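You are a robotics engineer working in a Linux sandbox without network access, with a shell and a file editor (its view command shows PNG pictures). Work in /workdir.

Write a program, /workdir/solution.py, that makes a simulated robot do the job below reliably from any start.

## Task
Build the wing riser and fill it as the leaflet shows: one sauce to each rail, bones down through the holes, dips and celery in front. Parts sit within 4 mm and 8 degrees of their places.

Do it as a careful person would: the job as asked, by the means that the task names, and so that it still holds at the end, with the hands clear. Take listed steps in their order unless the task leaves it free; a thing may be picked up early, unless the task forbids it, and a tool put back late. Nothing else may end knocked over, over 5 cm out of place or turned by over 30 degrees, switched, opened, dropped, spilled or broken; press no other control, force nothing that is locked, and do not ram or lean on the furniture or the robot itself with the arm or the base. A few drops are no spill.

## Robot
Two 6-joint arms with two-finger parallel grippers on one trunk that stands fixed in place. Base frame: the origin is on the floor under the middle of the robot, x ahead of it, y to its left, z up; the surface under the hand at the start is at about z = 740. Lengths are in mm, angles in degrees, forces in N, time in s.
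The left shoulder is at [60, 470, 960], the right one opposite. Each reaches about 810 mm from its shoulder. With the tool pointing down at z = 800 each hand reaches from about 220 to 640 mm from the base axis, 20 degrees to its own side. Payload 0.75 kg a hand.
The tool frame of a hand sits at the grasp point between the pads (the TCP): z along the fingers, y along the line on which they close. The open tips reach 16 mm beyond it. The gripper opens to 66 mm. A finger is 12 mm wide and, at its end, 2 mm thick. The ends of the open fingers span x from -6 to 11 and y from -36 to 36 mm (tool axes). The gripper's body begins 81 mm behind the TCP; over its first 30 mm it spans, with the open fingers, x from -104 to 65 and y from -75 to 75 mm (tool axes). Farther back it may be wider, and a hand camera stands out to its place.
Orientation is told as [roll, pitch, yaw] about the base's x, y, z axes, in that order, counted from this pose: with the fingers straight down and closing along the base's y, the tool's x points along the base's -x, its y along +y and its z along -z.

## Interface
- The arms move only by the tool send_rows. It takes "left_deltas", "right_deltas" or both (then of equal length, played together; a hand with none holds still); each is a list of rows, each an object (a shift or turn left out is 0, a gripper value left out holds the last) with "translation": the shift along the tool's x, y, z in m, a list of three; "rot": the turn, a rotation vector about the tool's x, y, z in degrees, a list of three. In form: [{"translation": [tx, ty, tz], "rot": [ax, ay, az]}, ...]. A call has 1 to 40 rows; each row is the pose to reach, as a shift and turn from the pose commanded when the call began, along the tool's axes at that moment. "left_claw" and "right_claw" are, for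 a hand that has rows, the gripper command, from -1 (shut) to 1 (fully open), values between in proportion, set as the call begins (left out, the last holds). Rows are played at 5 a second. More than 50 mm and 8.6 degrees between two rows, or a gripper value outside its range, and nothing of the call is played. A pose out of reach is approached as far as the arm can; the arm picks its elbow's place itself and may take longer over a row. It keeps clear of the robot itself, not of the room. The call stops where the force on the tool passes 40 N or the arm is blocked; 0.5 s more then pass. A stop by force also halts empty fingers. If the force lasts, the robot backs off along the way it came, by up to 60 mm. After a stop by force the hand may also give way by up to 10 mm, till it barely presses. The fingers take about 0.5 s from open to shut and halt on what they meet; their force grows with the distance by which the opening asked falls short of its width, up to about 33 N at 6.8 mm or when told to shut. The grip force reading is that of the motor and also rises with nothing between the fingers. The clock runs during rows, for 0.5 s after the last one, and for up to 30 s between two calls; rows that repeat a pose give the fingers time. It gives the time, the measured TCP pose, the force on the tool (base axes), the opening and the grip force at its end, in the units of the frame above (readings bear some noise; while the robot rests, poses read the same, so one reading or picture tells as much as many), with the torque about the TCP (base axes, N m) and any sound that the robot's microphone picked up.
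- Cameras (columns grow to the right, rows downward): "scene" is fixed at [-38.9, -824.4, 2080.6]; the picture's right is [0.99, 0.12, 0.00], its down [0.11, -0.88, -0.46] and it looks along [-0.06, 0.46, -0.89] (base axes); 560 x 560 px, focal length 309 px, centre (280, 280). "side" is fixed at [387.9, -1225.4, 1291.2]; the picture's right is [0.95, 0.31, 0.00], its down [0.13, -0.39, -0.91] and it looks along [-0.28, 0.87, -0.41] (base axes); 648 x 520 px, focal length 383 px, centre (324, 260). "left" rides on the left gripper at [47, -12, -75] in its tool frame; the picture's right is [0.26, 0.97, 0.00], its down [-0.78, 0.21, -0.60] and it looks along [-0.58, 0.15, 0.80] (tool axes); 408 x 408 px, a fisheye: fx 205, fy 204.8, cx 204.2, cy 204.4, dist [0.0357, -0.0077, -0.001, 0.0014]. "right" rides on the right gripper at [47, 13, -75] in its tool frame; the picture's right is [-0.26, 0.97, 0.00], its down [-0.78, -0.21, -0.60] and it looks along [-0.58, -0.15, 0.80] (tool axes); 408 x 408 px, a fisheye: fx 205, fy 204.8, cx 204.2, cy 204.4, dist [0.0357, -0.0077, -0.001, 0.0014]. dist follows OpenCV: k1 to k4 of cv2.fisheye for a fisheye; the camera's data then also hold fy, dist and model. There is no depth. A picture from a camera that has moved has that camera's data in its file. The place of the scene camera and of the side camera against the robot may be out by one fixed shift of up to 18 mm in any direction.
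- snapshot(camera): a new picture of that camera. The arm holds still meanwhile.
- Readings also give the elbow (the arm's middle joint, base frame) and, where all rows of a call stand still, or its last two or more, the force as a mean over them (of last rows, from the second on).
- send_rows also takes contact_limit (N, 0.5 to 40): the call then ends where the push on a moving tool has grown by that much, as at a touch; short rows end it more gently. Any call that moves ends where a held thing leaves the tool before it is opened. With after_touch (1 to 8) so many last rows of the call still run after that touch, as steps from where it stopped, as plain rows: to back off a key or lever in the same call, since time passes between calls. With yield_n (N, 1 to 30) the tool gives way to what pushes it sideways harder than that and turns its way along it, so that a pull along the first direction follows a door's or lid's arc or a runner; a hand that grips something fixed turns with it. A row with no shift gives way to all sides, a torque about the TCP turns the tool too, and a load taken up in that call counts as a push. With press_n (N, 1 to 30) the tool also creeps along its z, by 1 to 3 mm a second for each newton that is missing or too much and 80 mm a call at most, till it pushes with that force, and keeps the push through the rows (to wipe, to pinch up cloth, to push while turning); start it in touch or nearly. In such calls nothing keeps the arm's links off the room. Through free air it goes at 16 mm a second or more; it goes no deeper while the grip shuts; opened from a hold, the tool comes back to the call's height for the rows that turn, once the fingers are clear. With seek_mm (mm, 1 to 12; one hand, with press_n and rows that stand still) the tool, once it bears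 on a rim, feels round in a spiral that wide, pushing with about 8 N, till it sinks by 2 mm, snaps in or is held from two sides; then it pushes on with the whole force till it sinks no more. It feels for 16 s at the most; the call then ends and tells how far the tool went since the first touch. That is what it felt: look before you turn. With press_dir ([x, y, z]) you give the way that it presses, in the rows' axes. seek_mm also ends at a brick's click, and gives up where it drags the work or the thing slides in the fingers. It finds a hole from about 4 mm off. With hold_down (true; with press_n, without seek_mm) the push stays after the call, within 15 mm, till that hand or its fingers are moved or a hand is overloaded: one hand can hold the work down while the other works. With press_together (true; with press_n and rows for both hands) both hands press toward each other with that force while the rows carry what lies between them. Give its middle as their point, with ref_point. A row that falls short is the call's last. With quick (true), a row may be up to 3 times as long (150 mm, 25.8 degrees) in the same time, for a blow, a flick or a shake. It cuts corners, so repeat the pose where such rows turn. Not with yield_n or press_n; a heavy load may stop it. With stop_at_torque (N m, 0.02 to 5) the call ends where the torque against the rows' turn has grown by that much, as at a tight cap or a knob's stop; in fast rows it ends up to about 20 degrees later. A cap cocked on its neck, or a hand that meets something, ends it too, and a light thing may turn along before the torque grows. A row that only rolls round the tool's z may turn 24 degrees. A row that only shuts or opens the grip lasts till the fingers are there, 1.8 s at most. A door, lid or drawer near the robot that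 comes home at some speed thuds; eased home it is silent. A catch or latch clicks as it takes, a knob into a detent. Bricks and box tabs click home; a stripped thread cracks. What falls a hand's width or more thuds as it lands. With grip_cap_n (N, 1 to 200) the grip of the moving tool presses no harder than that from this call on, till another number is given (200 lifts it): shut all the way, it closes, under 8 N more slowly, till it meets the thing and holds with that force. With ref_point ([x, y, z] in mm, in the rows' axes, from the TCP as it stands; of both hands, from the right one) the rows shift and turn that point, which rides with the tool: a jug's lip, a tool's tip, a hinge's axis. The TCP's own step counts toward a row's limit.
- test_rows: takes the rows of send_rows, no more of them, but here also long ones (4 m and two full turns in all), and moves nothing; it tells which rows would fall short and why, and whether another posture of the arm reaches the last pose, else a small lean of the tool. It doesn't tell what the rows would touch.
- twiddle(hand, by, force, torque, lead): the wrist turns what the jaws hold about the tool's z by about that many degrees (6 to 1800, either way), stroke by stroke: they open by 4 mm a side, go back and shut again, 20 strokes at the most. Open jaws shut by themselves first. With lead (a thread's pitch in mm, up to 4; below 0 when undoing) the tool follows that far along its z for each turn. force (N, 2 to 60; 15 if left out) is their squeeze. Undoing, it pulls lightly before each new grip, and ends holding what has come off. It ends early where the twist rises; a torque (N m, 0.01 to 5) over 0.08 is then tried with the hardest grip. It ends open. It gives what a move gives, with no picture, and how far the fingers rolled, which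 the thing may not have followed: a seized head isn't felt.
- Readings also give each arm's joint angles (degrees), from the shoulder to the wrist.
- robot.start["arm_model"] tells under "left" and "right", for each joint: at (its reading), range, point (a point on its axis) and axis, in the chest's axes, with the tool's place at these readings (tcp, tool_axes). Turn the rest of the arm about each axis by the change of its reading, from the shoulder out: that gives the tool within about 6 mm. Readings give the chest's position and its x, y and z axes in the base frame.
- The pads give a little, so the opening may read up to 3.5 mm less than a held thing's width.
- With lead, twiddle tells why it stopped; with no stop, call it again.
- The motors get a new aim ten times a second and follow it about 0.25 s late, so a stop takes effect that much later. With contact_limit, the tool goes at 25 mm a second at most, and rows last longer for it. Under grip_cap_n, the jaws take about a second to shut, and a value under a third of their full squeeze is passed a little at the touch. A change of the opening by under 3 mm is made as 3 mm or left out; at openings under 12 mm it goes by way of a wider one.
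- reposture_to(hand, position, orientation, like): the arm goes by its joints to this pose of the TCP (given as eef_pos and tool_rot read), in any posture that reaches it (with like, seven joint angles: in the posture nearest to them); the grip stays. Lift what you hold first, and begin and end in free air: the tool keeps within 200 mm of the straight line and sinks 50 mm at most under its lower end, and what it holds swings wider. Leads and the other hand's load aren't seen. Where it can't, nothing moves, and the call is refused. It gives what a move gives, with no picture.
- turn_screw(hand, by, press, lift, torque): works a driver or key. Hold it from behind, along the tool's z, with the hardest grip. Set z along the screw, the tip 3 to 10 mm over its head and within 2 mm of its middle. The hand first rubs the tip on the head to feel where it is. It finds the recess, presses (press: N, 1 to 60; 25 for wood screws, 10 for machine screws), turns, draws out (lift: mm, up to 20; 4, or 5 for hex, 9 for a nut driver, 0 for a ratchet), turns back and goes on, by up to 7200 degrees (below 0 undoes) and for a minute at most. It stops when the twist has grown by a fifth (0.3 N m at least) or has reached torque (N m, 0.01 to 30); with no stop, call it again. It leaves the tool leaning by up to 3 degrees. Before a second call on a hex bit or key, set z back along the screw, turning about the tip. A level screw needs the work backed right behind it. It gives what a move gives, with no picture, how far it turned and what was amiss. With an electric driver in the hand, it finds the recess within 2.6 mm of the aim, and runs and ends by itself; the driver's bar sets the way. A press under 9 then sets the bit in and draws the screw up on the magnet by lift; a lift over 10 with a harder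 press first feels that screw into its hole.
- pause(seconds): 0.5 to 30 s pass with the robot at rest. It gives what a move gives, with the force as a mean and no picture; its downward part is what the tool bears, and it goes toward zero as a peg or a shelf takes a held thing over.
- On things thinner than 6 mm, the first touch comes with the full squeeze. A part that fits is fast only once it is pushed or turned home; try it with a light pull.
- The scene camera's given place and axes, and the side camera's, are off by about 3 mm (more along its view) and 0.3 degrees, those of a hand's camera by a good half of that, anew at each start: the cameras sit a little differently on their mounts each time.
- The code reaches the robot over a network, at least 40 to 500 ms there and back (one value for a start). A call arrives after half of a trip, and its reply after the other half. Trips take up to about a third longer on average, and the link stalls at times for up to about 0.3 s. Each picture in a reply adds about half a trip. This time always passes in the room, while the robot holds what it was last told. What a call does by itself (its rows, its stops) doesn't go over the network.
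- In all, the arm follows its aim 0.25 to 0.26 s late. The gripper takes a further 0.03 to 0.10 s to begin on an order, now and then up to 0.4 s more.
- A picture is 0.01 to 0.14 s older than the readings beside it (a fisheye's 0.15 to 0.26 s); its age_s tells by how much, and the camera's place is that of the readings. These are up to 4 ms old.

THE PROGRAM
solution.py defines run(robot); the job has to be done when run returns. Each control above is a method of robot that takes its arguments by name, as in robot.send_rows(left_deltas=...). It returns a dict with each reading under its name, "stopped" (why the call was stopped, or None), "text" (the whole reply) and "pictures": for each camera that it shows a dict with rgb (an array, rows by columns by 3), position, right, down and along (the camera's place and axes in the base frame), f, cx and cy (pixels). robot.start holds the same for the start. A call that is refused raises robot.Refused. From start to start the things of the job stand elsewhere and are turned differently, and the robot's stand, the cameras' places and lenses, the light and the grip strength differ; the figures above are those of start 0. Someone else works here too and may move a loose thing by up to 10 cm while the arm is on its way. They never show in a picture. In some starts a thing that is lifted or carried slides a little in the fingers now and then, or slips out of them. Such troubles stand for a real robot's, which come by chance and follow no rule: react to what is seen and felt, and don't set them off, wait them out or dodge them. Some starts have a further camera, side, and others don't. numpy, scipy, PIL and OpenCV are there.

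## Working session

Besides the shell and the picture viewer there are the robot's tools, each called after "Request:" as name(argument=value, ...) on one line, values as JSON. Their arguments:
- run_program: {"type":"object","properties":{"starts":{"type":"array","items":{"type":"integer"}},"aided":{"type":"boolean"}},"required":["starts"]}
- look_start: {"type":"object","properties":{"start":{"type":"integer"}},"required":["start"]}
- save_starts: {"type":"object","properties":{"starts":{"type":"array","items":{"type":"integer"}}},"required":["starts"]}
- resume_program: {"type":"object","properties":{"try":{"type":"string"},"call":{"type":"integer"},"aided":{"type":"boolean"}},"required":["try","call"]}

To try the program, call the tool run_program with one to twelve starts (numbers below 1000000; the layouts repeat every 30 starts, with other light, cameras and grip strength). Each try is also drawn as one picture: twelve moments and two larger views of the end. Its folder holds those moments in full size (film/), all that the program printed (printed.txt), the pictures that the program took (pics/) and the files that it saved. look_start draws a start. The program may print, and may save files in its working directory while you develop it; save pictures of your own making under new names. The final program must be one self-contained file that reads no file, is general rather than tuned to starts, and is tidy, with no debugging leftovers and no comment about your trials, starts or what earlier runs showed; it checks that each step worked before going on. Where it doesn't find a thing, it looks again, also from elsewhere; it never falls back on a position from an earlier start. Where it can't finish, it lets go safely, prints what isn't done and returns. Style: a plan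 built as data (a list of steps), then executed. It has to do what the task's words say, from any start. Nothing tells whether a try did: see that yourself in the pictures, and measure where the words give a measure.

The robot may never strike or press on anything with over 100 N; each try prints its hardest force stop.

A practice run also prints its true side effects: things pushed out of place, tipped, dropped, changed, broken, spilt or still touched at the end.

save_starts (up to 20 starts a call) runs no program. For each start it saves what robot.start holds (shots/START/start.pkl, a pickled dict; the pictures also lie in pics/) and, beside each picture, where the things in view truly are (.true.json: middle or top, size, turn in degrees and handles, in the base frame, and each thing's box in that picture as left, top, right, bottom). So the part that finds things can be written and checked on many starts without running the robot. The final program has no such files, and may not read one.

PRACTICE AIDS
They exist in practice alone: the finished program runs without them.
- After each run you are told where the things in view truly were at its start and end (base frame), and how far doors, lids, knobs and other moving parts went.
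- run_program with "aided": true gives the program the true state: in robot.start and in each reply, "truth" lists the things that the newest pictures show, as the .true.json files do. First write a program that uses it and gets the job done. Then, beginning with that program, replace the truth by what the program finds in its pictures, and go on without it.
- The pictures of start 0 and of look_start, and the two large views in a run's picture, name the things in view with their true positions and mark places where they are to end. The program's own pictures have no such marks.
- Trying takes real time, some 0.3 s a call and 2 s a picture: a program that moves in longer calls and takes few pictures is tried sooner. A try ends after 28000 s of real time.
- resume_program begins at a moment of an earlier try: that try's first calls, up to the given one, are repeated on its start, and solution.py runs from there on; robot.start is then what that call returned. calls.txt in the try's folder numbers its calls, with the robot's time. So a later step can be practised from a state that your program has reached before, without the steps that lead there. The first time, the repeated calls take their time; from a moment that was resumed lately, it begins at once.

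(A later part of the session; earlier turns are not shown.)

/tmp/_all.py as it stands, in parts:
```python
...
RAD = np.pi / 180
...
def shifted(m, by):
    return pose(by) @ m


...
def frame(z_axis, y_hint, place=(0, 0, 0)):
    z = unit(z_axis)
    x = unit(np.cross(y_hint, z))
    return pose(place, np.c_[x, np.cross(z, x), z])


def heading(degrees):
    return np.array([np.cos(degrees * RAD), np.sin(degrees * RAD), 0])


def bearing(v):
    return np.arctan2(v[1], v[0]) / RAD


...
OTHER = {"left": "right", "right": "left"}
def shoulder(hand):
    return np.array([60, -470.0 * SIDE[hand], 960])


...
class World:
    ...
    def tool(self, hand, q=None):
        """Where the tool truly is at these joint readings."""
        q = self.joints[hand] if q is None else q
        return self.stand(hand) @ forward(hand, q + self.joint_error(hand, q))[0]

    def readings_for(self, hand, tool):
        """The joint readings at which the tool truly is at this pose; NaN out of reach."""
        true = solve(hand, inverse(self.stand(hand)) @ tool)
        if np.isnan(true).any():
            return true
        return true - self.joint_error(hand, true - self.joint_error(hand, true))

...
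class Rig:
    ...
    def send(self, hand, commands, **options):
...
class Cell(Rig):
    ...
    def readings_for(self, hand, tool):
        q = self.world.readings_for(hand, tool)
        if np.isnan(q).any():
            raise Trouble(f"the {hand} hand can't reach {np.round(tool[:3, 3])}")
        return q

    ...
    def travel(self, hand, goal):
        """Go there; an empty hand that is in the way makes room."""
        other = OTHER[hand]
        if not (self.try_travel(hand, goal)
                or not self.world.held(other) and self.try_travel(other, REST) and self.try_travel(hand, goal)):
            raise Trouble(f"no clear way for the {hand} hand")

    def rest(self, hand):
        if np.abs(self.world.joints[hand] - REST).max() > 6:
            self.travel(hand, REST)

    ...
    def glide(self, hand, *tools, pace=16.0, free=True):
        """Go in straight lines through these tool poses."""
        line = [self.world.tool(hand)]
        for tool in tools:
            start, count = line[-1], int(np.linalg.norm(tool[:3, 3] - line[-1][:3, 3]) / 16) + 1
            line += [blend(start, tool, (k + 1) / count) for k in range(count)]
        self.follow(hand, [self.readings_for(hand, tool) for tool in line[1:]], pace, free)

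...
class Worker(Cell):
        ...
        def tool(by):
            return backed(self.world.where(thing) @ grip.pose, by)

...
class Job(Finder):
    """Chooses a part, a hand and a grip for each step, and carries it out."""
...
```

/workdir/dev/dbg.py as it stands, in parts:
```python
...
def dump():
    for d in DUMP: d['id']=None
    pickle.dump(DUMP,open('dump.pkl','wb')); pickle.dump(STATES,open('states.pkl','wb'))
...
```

```bash
cd /workdir; cat src/k_job*; cat dev/dbg.py dev/mk.sh dev/ed.py dev/load.py dev/dv.py
```

```text
# ---------------------------------------------------------------- the job

Step = namedtuple("Step", "kind colour place")
Way = namedtuple("Way", "cost thing hand grip turn taking meeting_pose")
FOOD = ("lollipop", "cup", "celery")


def build_plan(board):
    """The leaflet's steps, with each part's place on the board; of like places, the one hardest to reach comes first."""
    def hardest_first(places):
        return sorted(places, key=lambda place: -min(np.linalg.norm(apply(board, place) - shoulder(hand)) for hand in SIDE))

    rails = [np.array([RISER_X + (k - 1) * STEP_RUN, 0, top - GROOVE_DEPTH]) for k, top in enumerate(STEP_TOPS)]
    plan = [("pan", None, (RISER_X, 0, 0))]
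    plan += [("side", None, (RISER_X, y, -GROOVE_DEPTH)) for y in (-GROOVE_Y, GROOVE_Y)]
    plan += [("rail", None, place) for place in rails]
    for colour, rail in zip(("yellow", "brown", "red"), rails[::-1]):
        holes = [rail + (0, k * HOLE_PITCH, RAIL_THICKNESS + MEAT_SEAT) for k in (0, 1, -1)]
        plan += [("lollipop", colour, place) for place in hardest_first(holes)]
    plan += [("cup", colour, (FRONT_X, k * POCKET_PITCH, -POCKET_DEPTH)) for k, colour in ((1, "pale"), (0, "red"), (-1, "green"))]
    plan += [("celery", None, (FRONT_X, y, -POCKET_DEPTH)) for y in (CELERY_Y, -CELERY_Y)]
    return [Step(kind, colour, pose(place)) for kind, colour, place in plan]


class Job(Finder):
    """Chooses a part, a hand and a grip for each step, and carries it out."""

    def __init__(self, robot):
        super().__init__(robot)
        self.todo, self.front = build_plan(pose()), np.inf

    def placed(self, kind):
        return [thing for thing in self.world.things if thing.kind == kind and thing.step]

    def carriers(self, step):
        if step.kind == "rail":
            return self.placed("side")
        if step.kind == "lollipop":
            return [rail for rail in self.placed("rail") if abs(rail.step.place[0, 3] - step.place[0, 3]) < 1]
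        return [self.board]

    def seat(self, step):
        """Where a step's part belongs, going by where the parts that carry it have been seen."""
        place = step.place
        if step.kind == "rail":
            right, left = [apply(side.local @ inverse(side.step.place), place[:3, 3] + Y * side.step.place[1, 3])
                           for side in sorted(self.carriers(step), key=lambda side: side.step.place[1, 3])]
            place = frame(Z, left - right, (left + right) / 2)
        if step.kind == "lollipop":
            rail = self.carriers(step)[0]
            holes = apply(rail.local, [(0, k * HOLE_PITCH, RAIL_THICKNESS + MEAT_SEAT) for k in (-1, 0, 1)])
            place = pose(min(holes, key=lambda hole: np.linalg.norm(hole - place[:3, 3])))
        return self.world.where(self.board) @ place

    def in_place(self, thing, step):
        sideways, height, tilt = miss(thing, self.world.where(thing), self.seat(step))
        return thing.parent not in SIDE and sideways < (5 if thing.kind == "celery" else 4) and abs(height) < 3.5 and tilt < 9

    # ------------------------------------------------------------ choosing

    def candidates(self, step):
        """The parts worth planning for: one begun with, the nearest rail, the piece of meat that suits the place's distance."""
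        world = self.world
        free = [t for t in world.things if (t.kind, t.colour) == step[:2] and not t.step]
        if not free:
            raise Trouble(f"no {step.kind} is found")
        begun = [thing for thing in free if thing.parent is not None]
        if begun:
            return begun
        if step.kind == "rail":
            return [min(free, key=lambda thing: world.where(thing)[0, 3])]
        if step.kind == "lollipop":
            def far(where):
                return np.linalg.norm(where[:3, 3] - shoulder("right"))
            rank = sum(far(self.seat(other)) < far(self.seat(step)) - 1 for other in self.todo if other[:2] == step[:2])
            return [sorted(free, key=lambda thing: far(world.where(thing)))[min(rank, len(free) - 1)]]
        return free

    def best_way(self, thing, seat, where=None, both_hands=True):
        """How a part gets to a seat from where it is, or from another pose: with one hand, or with both in turn."""
        world, kind, scene = self.world, KINDS[thing.kind], self.things_scene([thing])
        held = thing.parent if thing.parent in SIDE and where is None else None
        sources = [Hold(thing)] if held else [
            Site(world, hand, thing, world.where(thing) if where is None else where, lift_of(thing), scene) for hand in SIDE]
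        targets = {hand: Site(world, hand, thing, shifted(seat, Z * kind.drop), kind.entry - kind.drop, scene, kind.tilts, hand == held)
                   for hand in SIDE}
        ways = []
        for source in sources:
            cost, g = choose_grip(source, targets[source.hand])
            ways.append(Way(cost, thing, source.hand, source.grip(g), targets[source.hand].turn(g), None, None))
        for source in sources if both_hands and thing.kind != "cup" and min(way.cost for way in ways) > 2 else ():
            cost, g, taking, meeting_pose = choose_handover(world, thing, source, targets[OTHER[source.hand]], scene)
            ways.append(Way(cost + 2, thing, source.hand, source.grip(g), None, taking, meeting_pose))
        return min(ways, key=lambda way: way.cost)

    def stations(self, thing):
        """Free places to set a part down on its way: where it came from, an empty pocket, or the counter before the board."""
        world = self.world
        if thing.parent in SIDE:
            yield Place(lambda: thing.origin, [])
        for step in self.todo if thing.kind == "cup" else ():
            if step.kind == "cup" and step.colour != thing.colour:
                yield Place(functools.partial(self.seat, step), [self.board])
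        board = apply(world.where(self.board), self.board.shape.cloud)
        x = board[:, 0].min() - thing.shape.radius
        for y, yaw in itertools.product((0, -45, 45), range(0, 360 // KINDS[thing.kind].turns, 45)):
            if thing.kind in ("cup", "celery") and x > self.front:
                yield Place(functools.partial(pose, (x, board[:, 1].mean() + y, TABLE), Z * yaw), [])

    def station(self, thing, seat):
        """The best place from which a part that can't go straight to its seat can be taken anew."""
        best, least = None, np.inf
        for place in self.stations(thing):
            cost = self.best_way(thing, place.seat(), both_hands=False).cost
            if cost < least:
                cost += self.best_way(thing, seat, place.seat()).cost
            if cost < least:
                best, least = place, cost
            if least < 4:
                break
        if best is None:
            raise Trouble(f"no hand can bring the {thing} to its place")
        return best

    # ------------------------------------------------------------ doing

    def bring(self, thing, place):
        """Carry a part to a place, planning anew from how it sits in the fingers."""
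        for _ in range(4):
            way = self.best_way(thing, place.seat())
            if np.isinf(way.cost):
                break
            if thing.parent not in SIDE:
                self.pick_up(way.hand, thing, way.grip)
            elif way.taking:
                self.hand_over(way.hand, thing, way.taking, way.meeting_pose)
            else:
                return self.put_down(way.hand, thing, place, way.turn)
        raise Trouble(f"the {thing} can't be brought to its place as it is")

    def bring_in_reach(self, rail, seat):
        """Draw a rail nearer if it lies too far off, and the board, once, if the rail's seat does."""
        world, scene, kind = self.world, self.things_scene([rail]), KINDS["rail"]

        def cost(where, rise, *tilts):
            return min(choose_grip(Site(world, hand, rail, where, rise, scene, *tilts))[0] for hand in SIDE)

        if np.isinf(cost(seat, kind.entry, kind.tilts)) and self.board.origin is None:
            self.board.origin = world.where(self.board)
            self.draw_nearer(self.board, board_hooks(), 36)
        if cost(world.where(rail), kind.lift) > 1.6:
            self.draw_nearer(rail, rail_hooks(), 55)

    def carry_out(self, step):
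        place, things = Place(functools.partial(self.seat, step), self.carriers(step)), self.candidates(step)
        thing = things[0]
        if not self.in_place(thing, step):
            cost, thing = min((self.best_way(thing, place.seat()) for thing in things), key=lambda way: way.cost)[:2]
            if thing.kind == "rail" and thing.parent is None:
                self.bring_in_reach(thing, place.seat())
            elif np.isinf(cost):
                self.bring(thing, self.station(thing, place.seat()))
            self.bring(thing, place)
            if not self.in_place(thing, step):
                raise Trouble(f"the {thing} doesn't sit in its place")
        self.world.attach(thing, self.board)
        thing.step = step

    def recover(self, trouble):
        """Bring the hands clear, see what they still hold, and find what has gone."""
        world = self.world
        for hand in sorted(SIDE, key=lambda hand: bool(world.held(hand))):
            self.come_clear(hand)
        if isinstance(trouble, Lost):
            self.find_again(trouble.thing)
        elif self.missing:
            self.find_parts([hand for hand in SIDE if not world.held(hand)])
        for hand in SIDE:
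            if world.held(hand):
                self.check_hold(hand)

    def insist(self, action, *arguments):
        """Try an action, and after each trouble recover and try again."""
        trouble = None
        for _ in range(7):
            try:
                if trouble:
                    self.recover(trouble)
                return action(*arguments)
            except Trouble as error:
                trouble = error
        raise trouble

    def inspect(self):
        """Look at the finished riser from both sides; what doesn't sit in its place goes back into the plan."""
        world, spot = self.world, apply(self.world.where(self.board), [0, 0, 40])
        parts = [thing for thing in world.things if thing.step]
        for thing in parts:
            thing.views = 1
            world.loosen(thing, spread_of(*LET_GO))
        for hand in SIDE:
            for swing in (-50, 30):
                picture = self.survey(hand, spot, swing, 240)
                if picture:
                    self.view(hand, picture, spot)
            self.rest(hand)
        for thing in parts:
            if thing.kind in FOOD and not self.in_place(thing, thing.step):
                self.todo.append(thing.step)
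                thing.step = None

    def work(self):
        for hand in SIDE:
            self.rest(hand)
        self.find_board(SIDE)
        self.find_parts(SIDE)
        depths = np.concatenate([apply(self.world.where(thing), thing.shape.cloud)[:, 0] for thing in self.world.things])
        self.front, self.back = depths.min(), depths.max() + 45
        self.todo = build_plan(self.world.where(self.board))
        for _ in range(2):
            while self.todo:
                self.insist(self.carry_out, self.todo[0])
                self.todo.pop(0)
            self.insist(self.inspect)
            if not self.todo:
                return

    def set_free(self, hand):
        """Put back what the hand holds, or else lower it till it is nearly down, and take the hand away."""
        world, thing = self.world, self.world.held(hand)
        if thing:
            try:
                self.bring(thing, Place(lambda: thing.origin, []))
            except Trouble:
                if thing.parent == hand:
                    room = self.scene(hand).clearance(apply(world.where(thing), thing.shape.cloud), 300)
                    self.glide(hand, shifted(world.tool(hand), -Z * room), pace=8, free=False)
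                    self.let_go(hand, thing.kind, thing.width)
                    world.attach(thing, None)
        self.come_clear(hand)
        self.rest(hand)


def run(robot):
    job = Job(robot)
    try:
        job.work()
    except Trouble as trouble:
        print(f"Stopped: {trouble}.")
    for hand in SIDE:
        try:
            job.set_free(hand)
        except Trouble as trouble:
            print(f"The {hand} hand stays where it is: {trouble}.")
    left = [" ".join(filter(None, (step.colour, step.kind))) for step in job.todo]
    print("Not done: " + ", ".join(left) + "." if left else "The wing riser is built and filled.")
import pickle,time,sys
np.set_printoptions(precision=1,suppress=True,linewidth=170)
class Proxy:
    def __init__(s,r): s.r=r; s.calls=0; s.truth={}; s.Refused=r.Refused; s.start=r.start; s.pics=0
    def __getattr__(s,n):
        f=getattr(s.r,n)
        def g(**k):
            s.calls+=1; out=f(**k)
            if 'truth' in out: s.truth=out['truth']
            if n=='snapshot': s.pics+=1
            if out.get('stopped'): log('  STOP',s.calls,out['stopped'])
            odd=[l for l in out.get('text','').split('\n') if l and 'joints allow' not in l and not l.startswith(('time','left_','right_','chest','every row','picture','camera')) and n!='snapshot']
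            if odd and not out.get('stopped'): log('  TEXT',s.calls,n,' | '.join(odd)[:200])
            return out
        return g
DUMP=[]
_observe=World.observe
def observe(self,hand,picture,thing,*a,**k):
    before=inverse(self.camera(hand))@self.where(thing)
    m,ok=_observe(self,hand,picture,thing,*a,**k)
    d=DUMP[-1]; d['res'].append((0,str(thing),ok,m.seen,m.edges,m.inside,m.misfit,m.twist,before))
    record(self,hand)
    return m,ok
_picture=Rig.picture
def picture(self,hand):
    p=_picture(self,hand); W=self.world
    DUMP.append(dict(hand=hand,jpg=cv2.imencode('.png',p.rgb)[1],width=W.widths[hand],mount=W.mount(hand),res=[],call=ROBOT.calls,grey=self.greys[hand],lens=(p.focal,p.centre,p.dist),joints=dict(W.joints)))
    record(W,hand); return p
Rig.picture=picture
def record(self,hand):
    d=DUMP[-1]
    d['things']=[(t.kind,t.colour,inverse(self.camera(hand))@self.where(t)) for t in self.things]; d['camera']=self.camera(hand)
    d['other']=(self.widths[OTHER[hand]],inverse(self.camera(hand))@self.tool(OTHER[hand]))
World.observe=observe
GREYS={}
def dump():
    for d in DUMP: d['id']=None
    pickle.dump(DUMP,open('dump.pkl','wb')); pickle.dump(STATES,open('states.pkl','wb'))
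COL={'lemon':'yellow','barbecue':'brown','buffalo':'red'}
def tlist(t): return t['things'] if isinstance(t,dict) else t
def vs_truth(W,thing):
    T=[t for t in tlist(ROBOT.truth) if {'lollipop':'lolli'}.get(thing.kind,thing.kind) in t['name']]
    if not T: return ''
    P=W.where(thing); c=apply(P,{'side':(0,0,58.5),'rail':(0,0,5),'pan':(0,0,8),'lollipop':(0,0,-22.8),'board':(0,0,-8)}.get(thing.kind,(0,0,0)))
    t=min(T,key=lambda t:np.linalg.norm(t['centre']-c))
    return 'est-true %s tilt %.1f/%s yaw %.1f/%s'%(c-t['centre'],angle(P[:3,2],Z),t['tilt'],bearing(P[:3,0])-90,t['yaw'])
LOGF=None
def log(*a):
    global LOGF
    LOGF=LOGF or open('log.txt','w',buffering=1); print(*a,file=LOGF)
STATES=[]
def snap(job,tag):
    W=job.world; ix=lambda n:(W.things.index(n) if n in W.things else None) if isinstance(n,Thing) else n
    STATES.append(dict(tag=tag,call=ROBOT.calls,mounts=W.mounts,joints=dict(W.joints),errors={h:e.copy() for h,e in W.errors.items()},cov=W.covariance.astype(np.float64).copy(),widths=dict(W.widths),back=job.back,front=job.front,states=[t.states for t in W.things],extra=[(t.views,t.width,t.origin) for t in W.things],greys=job.greys,
      things=[(t.kind,t.colour,ix(t.parent),t.local.copy(),tuple(t.step) if t.step else None) for t in W.things],todo=[tuple(s) for s in getattr(job,'todo',[])],command=dict(job.command),way=dict(job.way),bias={h:b.copy() for h,b in job.bias.items()}))
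def at(job): return 'c%d p%d t%.0f'%(ROBOT.calls,len(DUMP),job.reply['time'])
def wrap_method(cls,name,before=None,after=None):
    f=getattr(cls,name)
    def g(self,*a,**k):
        if before: before(self,*a,**k)
        r=f(self,*a,**k)
        if after: after(self,r,*a,**k)
        return r
    setattr(cls,name,g)
LAST={}
def lean(W,thing,grip): return angle((W.where(thing)@grip.pose)[:3,2],-Z)
wrap_method(Job,'best_way',after=lambda s,r,*a,**k:LAST.update(cost=r.cost))
wrap_method(Job,'carry_out',lambda s,step:(snap(s,'step'),log('#%d %s cpu%.0f STEP %d %s %s'%(len(STATES)-1,at(s),time.process_time(),20-len(s.todo),step.kind,step.colour))))
wrap_method(Job,'pick_up',lambda s,h,t,g:log('  %s pick %s cost %.1f lean %.0f at %s'%(at(s),h[0],LAST['cost'],lean(s.world,t,g),g.pose[:3,3])))
wrap_method(Job,'hand_over',lambda s,h,t,g,m:(snap(s,'over'),log('  #%d %s over cost %.1f at %s'%(len(STATES)-1,at(s),LAST['cost'],g.pose[:3,3]))))
wrap_method(Job,'take',after=lambda s,r,h,t,g:log('    %s took w%.1f f%.1f local %s'%(at(s),s.world.widths[h],s.reply[h+'_finger_force'],twist_of(t.local@g.pose))))
def put(s,h,t,p,turn):
    snap(s,'put'); LAST.update(seat=lambda:p.seat()@turn,hand=h,thing=t); log('  #%d %s put %s cost %.1f tilt %.0f'%(len(STATES)-1,at(s),h[0],LAST['cost'],angle(turn[:3,2],Z)))
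def state(s,tag):
    W=s.world; t=LAST['thing']; h=LAST['hand']; seat=LAST['seat'](); d=twist_of(inverse(seat)@W.where(t))
    log('    %s %s off %s rot %s w%.1f F%s'%(at(s),tag,W.where(t)[:3,3]-seat[:3,3],d[:3],W.widths[h],np.round(s.reply[h+'_ft_force'])))
wrap_method(Job,'put_down',put,lambda s,*a:(state(s,'free'),LAST.pop('thing')))
wrap_method(Job,'settle',after=lambda s,r,h,tool,within,tries=4,**k:tries==5 and state(s,'over'))
wrap_method(Job,'check_hold',after=lambda s,r,h,*b:(s.world.held(h) not in r and log('    %s HOLD NOT SEEN'%at(s)),LAST.pop('shaken',0) and state(s,'down')))
wrap_method(World,'moved',lambda s,h,q,shaken=False:shaken and LAST.update(shaken=1))
wrap_method(Job,'draw_nearer',lambda s,t,h,d:log('  %s draw %s from %s'%(at(s),t,s.world.where(t)[:3,3])),lambda s,r,t,h,d:log('  %s drawn to %s yaw %.1f'%(at(s),s.world.where(t)[:3,3],bearing(s.world.where(t)[:3,0]))))
wrap_method(Job,'recover',lambda s,t:(snap(s,'trouble'),log('  #%d %s TROUBLE %s'%(len(STATES)-1,at(s),t)),TROUBLES.append('%d:%s'%(20-len(s.todo),str(t)[:70]))))
wrap_method(Job,'search',after=lambda s,r,v:log('  %s searched, missing %s'%(at(s),[str(t) for t in s.missing] if len(s.missing)<6 else len(s.missing))))
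wrap_method(Job,'inspect',after=lambda s,r:log('  %s inspected'%at(s),'; '.join('%s v%d %.1f %.1f %.0f'%(t.kind[:3],t.views,*miss(t,s.world.where(t),s.seat(t.step))) for t in s.world.things if t.step)))
wrap_method(Job,'__init__',after=lambda s,*a:LAST.update(job=s))
TROUBLES=[]
_run=run
def run(robot):
    global ROBOT
    import traceback
    ROBOT=Proxy(robot)
    try: _run(ROBOT)
    except Exception as e: log(traceback.format_exc()); print('CRASH',repr(e))
    job=LAST['job']; print(at(job),'cpu%.0f'%time.process_time(),TROUBLES[:8]); snap(job,'end'); dump()
#!/bin/bash
# mk.sh [experiment.py ...] : solution.py = src + experiment
cd /workdir; cat src/[a-z]_*.py > solution.py; for f in "$@"; do cat dev/$f >> solution.py; done; python3 -m py_compile solution.py && rm -rf __pycache__
def sub(p,a,b):
    p='/workdir/'+(p if '/' in p else 'src/'+p); s=open(p).read(); assert s.count(a)>=1,(p,a); open(p,'w').write(s.replace(a,b))
def cut(p,a,z,b):
    "replace from a up to (not including) z; z None = end"
    p='/workdir/'+(p if '/' in p else 'src/'+p); s=open(p).read(); i=s.index(a); j=len(s) if z is None else s.index(z,i+1); open(p,'w').write(s[:i]+b+s[j:])
import glob,os,pickle,sys
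_src=''.join(open(f).read() for f in sorted(glob.glob('/workdir/src/[a-z]_*.py')))
open('/tmp/_all.py','w').write(_src)
exec(compile(_src,'/tmp/_all.py','exec'))
np.set_printoptions(precision=2,suppress=True,linewidth=170)
def save(im,f='/tmp/v.png'): cv2.imwrite(f,np.ascontiguousarray(im[...,::-1]))
def tile(ims,c):
    ims=list(ims)+[ims[0]*0]*(-len(ims)%c); return np.vstack([np.hstack(ims[i:i+c]) for i in range(0,len(ims),c)])
def read_tool(r,h): return pose(r[h+'_eef_pos'],Rotation.from_euler('xyz',r[h+'_tool_rot'],degrees=True).as_matrix()@FINGERS_DOWN)
def read_q(r,h): return solve(h,read_tool(r,h))
def cam_pose(p):
    U,_,V=np.linalg.svd(np.c_[p['right'],p['down'],p['along']]); return pose(p['position'],U@V)
def things(r):
    t=r['truth']; return t['things'] if isinstance(t,dict) else t
def overlay(pic,bodies,s=2,color=(0,255,0),im=None):
    if im is None:
        im=cv2.resize(pic.rgb,None,fx=s,fy=s,interpolation=cv2.INTER_CUBIC)
        c,_=cv2.findContours(cv2.resize(pic.clear,None,fx=s,fy=s).astype(np.uint8),cv2.RETR_LIST,cv2.CHAIN_APPROX_NONE); cv2.drawContours(im,c,-1,(0,120,255),1)
    for i,(sh,M) in enumerate(bodies):
        o=Outline(pic,sh,M,bodies[:i]+bodies[i+1:],np.eye(6)*.01)
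        if o.count>=6:
            for u in o.pixels: cv2.circle(im,tuple(np.round(((u+.5)*s-.5)*16).astype(int).tolist()),10 if s>1.5 else 4,color,-1,cv2.LINE_AA,4)
    return im
def new_world(st):
    return World({h:inverse(read_tool(st,h))@cam_pose(st['pictures'][h]) for h in SIDE},{h:read_q(st,h) for h in SIDE})
def greys(st): return {h:grey_point(st['pictures'][h]['rgb']) for h in SIDE}

def make_shape(k,c): return board_shape() if k=='board' else KINDS[k].shape(*([c] if c else []))
def restore(run,i=-1):
    S=pickle.load(open(sorted(glob.glob(f'/workdir/runs/{run}/states.pkl'))[-1],'rb'))[i]
    W=World(S['mounts'],S['joints']); W.errors=S['errors']; W.widths=S['widths']
    for k,c,p,l,st in S['things']: t=W.add(k,make_shape(k,c),c); t.local=l; t.step=Step(*st) if st else None
    for t,(k,c,p,l,st) in zip(W.things,S['things']): t.parent=W.things[p] if isinstance(p,int) else p
    for t,e in zip(W.things,S.get('extra',[])): t.views,t.width,t.origin=e
    W.covariance=S['cov']
    for t,st in zip(W.things,S.get('states',[])): t.states=st
    job=Job.__new__(Job); job.world=W; job.back=S['back']; job.floor=TRAY; job.board=[t for t in W.things if t.kind=='board'][0]; job.missing=[]; job.front=S.get('front',300); job.todo=[Step(*s) for s in S['todo']]
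    return job

def _add(W,k,sh,c=None): t=W.create(k,sh,c); W.things.append(t); return t
World.add=_add
# dv.py RUN idx... : overlays from dump.pkl ; no idx: list
from load import *
import functools
@functools.lru_cache(None)
def shp(k,c): return board_shape() if k=='board' else KINDS[k].shape(*([c] if c else []))
def pic_of(d):
    f,c,dist=d['lens']; return Picture(dict(rgb=cv2.imdecode(d['jpg'],1),f=f[0],fy=f[1],cx=c[0],cy=c[1],dist=dist),d['grey'],d['mount'],d['width'])
def getrun(r): return pickle.load(open(sorted(glob.glob(f'/workdir/runs/{r}/dump.pkl'))[-1],'rb'))
def line(i,d): return '%d c%d %s '%(i,d['call'],d['hand'][0])+' '.join('%s%s(%d %.2f %.2f %.0f)'%('' if r[2] else '!',r[1].replace(' lollipop','L').replace(' ',''),*r[3:7]) for r in d['res'])
if __name__=='__main__':
    D=getrun(sys.argv[1]); a=sys.argv[2:]
    if a and ':' in a[0]:
        lo,hi=a[0].split(':')
        for i in range(len(D))[int(lo or 0):int(hi or 9999)]: print(line(i,D[i]))
    else:
        ims=[]; s=1.25 if len(a)>2 else 2
        for i in map(int,a):
            d=D[i]; print(line(i,d)); p=pic_of(d); im=overlay(p,[(shp(k,c),M) for k,c,M in d['things']],s)[::-1,::-1].copy(); cv2.putText(im,str(i),(3,14),0,.5,(255,255,0),1); ims.append(im)
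        save(tile(ims,min(3,len(ims))))
```

```bash
cd /workdir; cat runs/016_start30/log.txt | cut -c1-190 | head -150
```

```text
  c49 p13 t52 searched, missing 14
  c66 p18 t80 searched, missing []
#0 c68 p18 t90 cpu27 STEP 0 pan None
  c68 p18 t90 pick l cost 0.3 lean 30 at [-62.5   5.5  17.5]
    c78 p21 t101 took w2.5 f30.8 local [-0.  -0.5 -0.  -0.8  0.  -1.4]
  #1 c80 p22 t103 put l cost 0.3 tilt 0
    c87 p24 t114 over off [ 0.7 -0.5  9.9] rot [-0.1 -0.1 -0.3] w2.5 F[-5.  5. -1.]
    c91 p25 t118 down off [ 1.3 -2.9  3.4] rot [-1.4 -0.2  0.2] w2.5 F[-1.  2.  6.]
    c97 p27 t123 over off [0.5 0.4 8.3] rot [0.1 0.  0.2] w2.5 F[-6.  5. -0.]
    c101 p28 t127 down off [ 1.5 -2.6  3.9] rot [-1.2 -0.5  0.2] w2.5 F[ 3. -3.  6.]
    c107 p30 t132 over off [ 0.2 -1.   8.1] rot [-0.1 -0.2 -0.2] w2.5 F[ 6. -5. -2.]
    c111 p31 t136 down off [ 1.6 -2.4  3.9] rot [-1.  -0.5 -0.1] w2.5 F[0. 0. 8.]
    c121 p33 t145 over off [-2.2  0.6  6.1] rot [0.1 0.5 0. ] w2.5 F[-2.  1. -4.]
    c125 p34 t149 down off [ 1.1 -2.2  3.9] rot [-1.  -0.3  0.2] w2.5 F[ 1. -0.  7.]
  #2 c126 p34 t151 TROUBLE the pan doesn't go into its place
#3 c127 p35 t151 cpu31 STEP 0 pan None
  #4 c127 p35 t151 put l cost 0.4 tilt 0
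    c133 p37 t155 over off [-0.5 -0.5 10.1] rot [-0.1  0.  -0. ] w2.5 F[ 1. -1. -1.]
    c137 p38 t158 down off [ 1.3 -2.2  3.8] rot [-0.9 -0.2 -0. ] w2.5 F[-5.  5.  2.]
    c142 p40 t162 over off [-0.5  0.8 10.5] rot [-0.1  0.1  0.1] w2.5 F[ 2. -0.  0.]
    c146 p41 t166 down off [ 1.2 -0.6  1.3] rot [ 0.2 -0.   0.3] w2.5 F[-1.  3.  5.]
    c149 p42 t170 free off [ 0.9 -0.9  0.8] rot [-0.1  0.2  0.4] w21.5 F[ 6. -4. -1.]
#5 c149 p42 t170 cpu32 STEP 1 side None
  c149 p42 t170 pick l cost 2.7 lean 36 at [39.5  0.  86.5]
    c159 p45 t182 took w8.0 f31.1 local [-0.   0.3 -0.  -0.2 -0.   1.2]
  #6 c161 p46 t184 over cost 2.6 at [-15.7   0.   63.5]
    c174 p50 t201 took w8.0 f31.1 local [-0.  -0.  -0.   0.4 -0.   0.5]
  #7 c179 p51 t208 put r cost 0.5 tilt 0
    c190 p55 t226 over off [-0.1 -0.1 14.9] rot [ 0.2 -0.2  0.1] w8.0 F[1. 1. 1.]
    c194 p56 t230 down off [0.4 0.  1.1] rot [ 0.4  0.2 -0.1] w8.0 F[-3. -4.  4.]
    c201 p59 t239 free off [0.4 0.  0.4] rot [ 0.1 -0.3 -0.3] w25.0 F[ 2.  3. -3.]
#8 c201 p59 t239 cpu37 STEP 2 side None
  c201 p59 t239 pick l cost 0.0 lean 12 at [-11.2   0.   67.5]
    c213 p62 t255 took w8.0 f31.4 local [ 0.   0.  -0.   0.5 -0.   0. ]
  #9 c215 p63 t257 put l cost 0.0 tilt 0
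    c228 p67 t276 over off [ 0.4  0.  16.1] rot [-0.1  0.  -0.1] w8.0 F[-0.  1. -2.]
    c232 p68 t279 down off [-0.3 -1.1  4.8] rot [ 0.4 -3.5 -0.3] w8.2 F[-1. -0.  7.]
    c245 p73 t290 over off [-0.4 -1.  13.8] rot [ 0.   0.2 -0.3] w8.0 F[ 7. -6. -2.]
    c249 p74 t293 down off [ 6.7 -1.2  7. ] rot [-0.1 -5.2 -0.1] w8.0 F[-5.  4. 10.]
    c257 p79 t299 over off [-0.2  0.1 16.2] rot [ 0.1  0.1 -0.1] w8.0 F[-8.  6. -0.]
    c261 p80 t302 down off [ 1.2 -0.5  2. ] rot [-0.1 -0.1 -0.2] w8.0 F[-0.  0.  4.]
    c274 p85 t313 over off [ 1.1  0.1 16.5] rot [-0.1 -0.3 -0. ] w8.0 F[-2.  2. -0.]
    c278 p86 t317 down off [ 1.3 -0.4  1.7] rot [-0.  -0.5 -0.1] w8.0 F[ 6. -5. -2.]
    c285 p89 t328 free off [ 1. -0.  2.] rot [ 0.3 -0.3  0.2] w25.0 F[ 4. -3. -2.]
#10 c285 p89 t328 cpu44 STEP 3 rail None
  c285 p89 t328 pick l cost 0.1 lean 30 at [ 0.   4.  11.9]
    c295 p92 t340 took w35.2 f31.2 local [ 0.  -0.   0.   1.3  0.  -0.8]
  #11 c297 p93 t342 put l cost 0.0 tilt 0
    c307 p97 t361 over off [-0.3  0.8 17. ] rot [0.1 0.4 0.1] w35.2 F[-2.  0.  1.]
    c311 p98 t364 down off [-1.2 -0.1  0.1] rot [0.  0.1 0.2] w35.2 F[-7.  6.  4.]
    c318 p101 t374 free off [-1.1  0.3  0.7] rot [-0.   0.3  0.1] w46.2 F[ 6. -4. -1.]
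#12 c318 p101 t374 cpu49 STEP 4 rail None
  c318 p101 t374 pick l cost 0.4 lean 36 at [ 0.  34.7 11.5]
    c328 p104 t386 took w35.0 f31.6 local [-0.  -0.  -0.  -1.1 -0.   0.4]
  #13 c330 p105 t387 put l cost 0.1 tilt 0
    c345 p109 t406 over off [ 0.7  0.6 16.6] rot [ 0.2 -0.1  0.2] w35.0 F[-5.  2.  0.]
    c349 p110 t409 down off [ 0.4 -1.   0.7] rot [-0.2 -0.   0.2] w35.0 F[ 2. -0.  3.]
    c356 p113 t418 free off [ 0.4 -0.7  0.3] rot [-0.1  0.8  0.2] w46.0 F[ 5. -3. -1.]
#14 c356 p113 t418 cpu52 STEP 5 rail None
  c356 p113 t418 draw rail from [636.8 314.1 752.3]
  #15 c371 p117 t438 TROUBLE the rail is not where it was
  c385 p121 t450 searched, missing []
#16 c387 p121 t454 cpu57 STEP 5 rail None
  c387 p121 t454 draw rail from [638.5 313.9 752.8]
  #17 c401 p125 t471 TROUBLE the rail is not where it was
  c415 p129 t483 searched, missing []
#18 c417 p129 t487 cpu62 STEP 5 rail None
  c417 p129 t487 pick l cost 3.0 lean 48 at [ 0.  80.9 10.4]
    c430 p132 t502 took w35.0 f31.3 local [ 0.   0.2  0.  -1.1  0.   1.3]
  #19 c432 p133 t503 put l cost 1.4 tilt 0
    c446 p137 t521 over off [-0.6  0.1 16.4] rot [ 0.  -0.2 -0. ] w35.0 F[ 1. -1. -0.]
    c450 p138 t525 down off [ 0.1 -2.2  0.8] rot [-0.2  0.1  0.2] w35.0 F[ 6. -2.  5.]
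    c457 p141 t534 free off [ 0.5 -1.   0.4] rot [-0.   0.4  0.5] w46.0 F[ 7. -3. -1.]
#20 c457 p141 t534 cpu65 STEP 6 lollipop yellow
  c457 p141 t534 pick r cost 0.9 lean 17 at [-5.6 -1.   1.9]
    c469 p144 t554 took w32.0 f6.3 local [-0.  -0.3 -0.   0.2 -0.  -2.1]
  #21 c471 p145 t556 put r cost 0.0 tilt 0
    c478 p147 t566 over off [ 0.9 -0.6 47.1] rot [-0.   0.1  0. ] w31.8 F[ 2.  4. -2.]
    c482 p148 t571 HOLD NOT SEEN
    c482 p148 t571 down off [ 0.1 -1.1  0.6] rot [ 0.4 -0.2 -0.2] w31.8 F[-5. -6.  4.]
  #22 c485 p149 t575 TROUBLE the yellow lollipop is not where it was
  c499 p153 t592 searched, missing []
#23 c501 p153 t596 cpu71 STEP 6 lollipop yellow
#24 c501 p153 t596 cpu71 STEP 7 lollipop yellow
  c501 p153 t596 pick r cost 2.5 lean 25 at [ -9.4   0.  -40.4]
    c511 p156 t610 took w8.0 f5.6 local [ 0.   0.4  0.   2.2  0.  -0.7]
  #25 c513 p157 t612 over cost 2.2 at [3.5 0.  4.9]
    c527 p161 t634 took w32.5 f5.5 local [-0.   0.1  0.   0.8 -0.  -1. ]
  #26 c532 p162 t643 put l cost 0.0 tilt 0
    c538 p164 t650 over off [-0.2  0.1 47.8] rot [0.  0.  0.1] w32.8 F[ 8. -6. -1.]
    c542 p165 t656 down off [-0.5 -0.1 -0.6] rot [ 0.  -0.  -0.2] w32.5 F[ 1. -0.  2.]
    c545 p166 t659 free off [-1.2  1.  -0.6] rot [ 0.3  0.7 -0.2] w46.5 F[ 6. -4. -1.]
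#27 c545 p166 t659 cpu77 STEP 8 lollipop yellow
  c545 p166 t659 pick r cost 0.0 lean 31 at [-4.9  0.   3.5]
    c557 p169 t673 took w33.2 f5.1 local [ 0.  -0.1  0.  -0.2 -0.  -1.9]
  #28 c559 p170 t675 put r cost 0.0 tilt 0
    c566 p172 t686 over off [ 0.7 -0.8 47.6] rot [-0.4 -0.2 -0.2] w33.2 F[ 0. -0.  2.]
    c570 p173 t691 HOLD NOT SEEN
    c570 p173 t691 down off [ 1.9 -1.2  3.9] rot [ 0.  -0.6 -0.3] w33.0 F[-4. -4.  3.]
    c572 p174 t693 HOLD NOT SEEN
    c574 p175 t694 HOLD NOT SEEN
    c575 p175 t696 over off [-0.2 -0.3 47.1] rot [-0.1  0.1 -0. ] w33.0 F[0. 1. 1.]
    c579 p176 t700 HOLD NOT SEEN
    c579 p176 t700 down off [0.7 0.9 3.8] rot [ 0.2 -0.2  0. ] w33.0 F[-2. -4.  3.]
    c581 p177 t702 HOLD NOT SEEN
    c583 p178 t704 HOLD NOT SEEN
    c584 p178 t705 over off [ 0.1 -0.2 46.5] rot [-0.3  0.1 -0.1] w33.0 F[1. 1. 2.]
    c588 p179 t710 HOLD NOT SEEN
    c588 p179 t710 down off [1.6 1.8 3.8] rot [ 0.1 -0.2  0.3] w33.0 F[-4. -4.  4.]
    c590 p180 t712 HOLD NOT SEEN
    c592 p181 t713 HOLD NOT SEEN
    c595 p181 t717 over off [ 0.9  0.2 48.4] rot [ 0.2 -0.1 -0.1] w33.0 F[-1. -2. -2.]
    c599 p182 t722 HOLD NOT SEEN
    c599 p182 t722 down off [0.8 0.6 3.8] rot [ 0.1 -0.3  0.1] w33.0 F[-3. -6.  4.]
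  #29 c600 p182 t724 TROUBLE the yellow lollipop doesn't go into its place
    c601 p183 t724 HOLD NOT SEEN
#30 c601 p183 t724 cpu82 STEP 8 lollipop yellow
  #31 c601 p183 t724 put r cost 0.0 tilt 0
    c605 p184 t734 HOLD NOT SEEN
    c607 p185 t736 HOLD NOT SEEN
    c608 p185 t737 over off [ 0.6 -0.4 48.1] rot [-0.1  0.2 -0.1] w33.0 F[-5. -3.  1.]
    c612 p186 t742 HOLD NOT SEEN
    c612 p186 t742 down off [0.8 0.5 3.6] rot [ 0.2 -0.5  0.5] w33.0 F[-4. -1.  4.]
    c614 p187 t744 HOLD NOT SEEN
    c616 p188 t746 HOLD NOT SEEN
    c618 p188 t748 over off [-0.3 -0.3 47.8] rot [ 0.   0.2 -0.1] w33.0 F[-5. -2.  1.]
    c622 p189 t752 HOLD NOT SEEN
    c622 p189 t752 down off [0.5 0.7 3.6] rot [-0.1 -0.6  0.2] w33.0 F[-4. -3.  5.]
    c624 p190 t755 HOLD NOT SEEN
    c626 p191 t756 HOLD NOT SEEN
    c627 p191 t757 over off [-0.7 -0.2 46.4] rot [0.3 0.3 0.2] w33.0 F[-1. -0.  1.]
    c631 p192 t762 HOLD NOT SEEN
    c631 p192 t762 down off [1.1 0.6 3.6] rot [-0.2 -0.6  0. ] w33.0 F[-5. -2.  3.]
    c633 p193 t764 HOLD NOT SEEN
    c635 p194 t765 HOLD NOT SEEN
    c636 p194 t767 over off [ 0.5  0.4 48.4] rot [ 0.   0.2 -0.1] w33.0 F[1. 1. 2.]
    c640 p195 t771 HOLD NOT SEEN
    c640 p195 t771 down off [ 0.9 -0.2  3.5] rot [ 0.2 -0.3  0.2] w33.0 F[-5. -2.  4.]
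  #32 c641 p195 t774 TROUBLE the yellow lollipop doesn't go into its place
    c642 p196 t774 HOLD NOT SEEN
#33 c642 p196 t774 cpu85 STEP 8 lollipop yellow
  #34 c642 p196 t774 put r cost 0.0 tilt 0
    c645 p197 t775 HOLD NOT SEEN
    c647 p198 t776 HOLD NOT SEEN
    c648 p198 t778 over off [-1.1  0.1 46.8] rot [0.1 0.1 0.3] w33.0 F[0. 0. 1.]
    c652 p199 t782 HOLD NOT SEEN
    c652 p199 t782 down off [ 0.2 -0.1  3.5] rot [ 0.2 -0.4  0.3] w33.0 F[-4. -2.  4.]
    c654 p200 t784 HOLD NOT SEEN
    c656 p201 t786 HOLD NOT SEEN
    c657 p201 t787 over off [-0.6  0.4 48.8] rot [-0.   0.   0.1] w33.0 F[-4. -2.  1.]
```

```bash
cd /workdir; cat > dev/ex10.py <<'EOF'
import pickle
def run(robot):
    job=Job(robot); W=job.world; LOG=[]
    for hand,spot,lean in (('left',(500,60,900),30),('right',(560,-60,930),45),('left',(600,100,920),50)):
        job.rest(OTHER[hand])
        d=heading(bearing(np.array(spot)-shoulder(hand)))
        T=frame(d*np.sin(lean*RAD)-Z*np.cos(lean*RAD),np.cross(Z,d)+0.3*d,spot)
        job.travel(hand,shifted(T,Z*12))
        job.glide(hand,T)
        off=job.command[hand]-W.readings_for(hand,T)
        def go(tag,zs):
            rows=[W.readings_for(hand,shifted(T,Z*z))+off for z in zs]
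            job.send(hand,rows+rows[-1:])
            LOG.append((hand,spot,tag,zs[-1],rows[-1],W.joints[hand].copy(),W.tool(hand)[:3,3]-T[:3,3],d))
        for rep in range(3):
            go('up',[10,22]); go('run',[16,10,5,0])
            for z in (-2,-4,-6,-8,-10,-12): go('s2',[z])
        for rep in range(3):
            go('up',[10,22]); go('fast',[0])
            for z in (-4,-8,-12): go('s4',[z])
        for rep in range(3):
            go('up',[10,22]); go('slow',[14,10,8,6,4,3,2,1,0])
            for z in (-4,-8,-12): go('s4slow',[z+3,z+2,z+1,z])
    pickle.dump(LOG,open('log.pkl','wb'))
EOF
dev/mk.sh ex10.py
```

```text
(no output)
```

Request:
run_program(starts=[30,42])

```text
start 30: the program ran to its end; ended at 226 s after 179 calls; force stops 0; side effects: none; picture: runs/017_start30/film.png
truly, at the start (base frame, mm): wing riser board middle [499.0, 7.0, 752.0], turned -93.0 degrees; drip pan middle [415.0, 268.0, 752.0], turned -90.0 degrees; stepped side middle [419.0, 427.0, 802.0], turned -90.0 degrees; stepped side middle [419.0, 383.0, 802.0], turned -90.0 degrees; wing rail middle [520.0, 315.0, 757.0], turned -90.0 degrees; buffalo chicken lollipop middle [501.0, -248.0, 760.0], turned -92.0 degrees; buffalo chicken lollipop middle [599.0, -312.0, 760.0], turned -92.0 degrees; buffalo chicken lollipop middle [404.0, -184.0, 760.0], turned -92.0 degrees; wing rail middle [576.0, 315.0, 757.0], turned -90.0 degrees; barbecue chicken lollipop middle [603.0, -192.0, 760.0], turned -92.0 degrees; barbecue chicken lollipop middle [401.0, -244.0, 760.0], turned -92.0 degrees; barbecue chicken lollipop middle [499.0, -308.0, 760.0], turned -92.0 degrees; wing rail middle [632.0, 315.0, 757.0], turned -90.0 degrees; lemon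 chicken lollipop middle [399.0, -304.0, 760.0], turned -92.0 degrees; lemon chicken lollipop middle [503.0, -188.0, 760.0], turned -92.0 degrees; lemon chicken lollipop middle [601.0, -251.0, 760.0], turned -92.0 degrees
truly, at the end (base frame, mm): wing riser board middle [499.0, 7.0, 752.0], turned -93.0 degrees; drip pan middle [415.0, 268.0, 752.0], turned -90.0 degrees; stepped side middle [419.0, 427.0, 802.0], turned -90.0 degrees; stepped side middle [419.0, 383.0, 802.0], turned -90.0 degrees; wing rail middle [520.0, 315.0, 757.0], turned -90.0 degrees; buffalo chicken lollipop middle [501.0, -248.0, 760.0], turned -92.0 degrees; buffalo chicken lollipop middle [599.0, -312.0, 760.0], turned -92.0 degrees; buffalo chicken lollipop middle [404.0, -184.0, 760.0], turned -92.0 degrees; wing rail middle [576.0, 315.0, 757.0], turned -90.0 degrees; barbecue chicken lollipop middle [603.0, -192.0, 760.0], turned -92.0 degrees; barbecue chicken lollipop middle [401.0, -244.0, 760.0], turned -92.0 degrees; barbecue chicken lollipop middle [499.0, -308.0, 760.0], turned -92.0 degrees; wing rail middle [632.0, 315.0, 757.0], turned -90.0 degrees; lemon chicken lollipop middle [399.0, -304.0, 760.0], turned -92.0 degrees; lemon chicken lollipop middle [503.0, -188.0, 760.0], turned -92.0 degrees; lemon chicken lollipop middle [601.0, -251.0, 760.0], turned -92.0 degrees

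start 42: the program ran to its end; ended at 226 s after 179 calls; force stops 0; side effects: none; picture: runs/017_start42/film.png
truly, at the start (base frame, mm): wing riser board middle [558.0, 57.0, 752.0], turned -92.0 degrees; drip pan middle [465.0, 328.0, 752.0], turned -93.0 degrees; stepped side middle [477.0, 486.0, 802.0], turned -93.0 degrees; stepped side middle [475.0, 442.0, 802.0], turned -93.0 degrees; wing rail middle [572.0, 369.0, 757.0], turned -93.0 degrees; buffalo chicken lollipop middle [545.0, -217.0, 760.0], turned -89.0 degrees; buffalo chicken lollipop middle [646.0, -275.0, 760.0], turned -89.0 degrees; buffalo chicken lollipop middle [443.0, -160.0, 760.0], turned -89.0 degrees; wing rail middle [628.0, 367.0, 757.0], turned -93.0 degrees; barbecue chicken lollipop middle [643.0, -155.0, 760.0], turned -89.0 degrees; barbecue chicken lollipop middle [445.0, -219.0, 760.0], turned -89.0 degrees; barbecue chicken lollipop middle [546.0, -277.0, 760.0], turned -89.0 degrees; wing rail middle [684.0, 364.0, 757.0], turned -93.0 degrees; lemon chicken lollipop middle [446.0, -279.0, 760.0], turned -89.0 degrees; lemon chicken lollipop middle [543.0, -157.0, 760.0], turned -89.0 degrees; lemon chicken lollipop middle [645.0, -214.0, 760.0], turned -89.0 degrees
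truly, at the end (base frame, mm): wing riser board middle [558.0, 57.0, 752.0], turned -92.0 degrees; drip pan middle [465.0, 328.0, 752.0], turned -93.0 degrees; stepped side middle [477.0, 486.0, 802.0], turned -93.0 degrees; stepped side middle [475.0, 442.0, 802.0], turned -93.0 degrees; wing rail middle [572.0, 369.0, 757.0], turned -93.0 degrees; buffalo chicken lollipop middle [545.0, -217.0, 760.0], turned -89.0 degrees; buffalo chicken lollipop middle [646.0, -275.0, 760.0], turned -89.0 degrees; buffalo chicken lollipop middle [443.0, -160.0, 760.0], turned -89.0 degrees; wing rail middle [628.0, 367.0, 757.0], turned -93.0 degrees; barbecue chicken lollipop middle [643.0, -155.0, 760.0], turned -89.0 degrees; barbecue chicken lollipop middle [445.0, -219.0, 760.0], turned -89.0 degrees; barbecue chicken lollipop middle [546.0, -277.0, 760.0], turned -89.0 degrees; wing rail middle [684.0, 364.0, 757.0], turned -93.0 degrees; lemon chicken lollipop middle [446.0, -279.0, 760.0], turned -89.0 degrees; lemon chicken lollipop middle [543.0, -157.0, 760.0], turned -89.0 degrees; lemon chicken lollipop middle [645.0, -214.0, 760.0], turned -89.0 degrees
```

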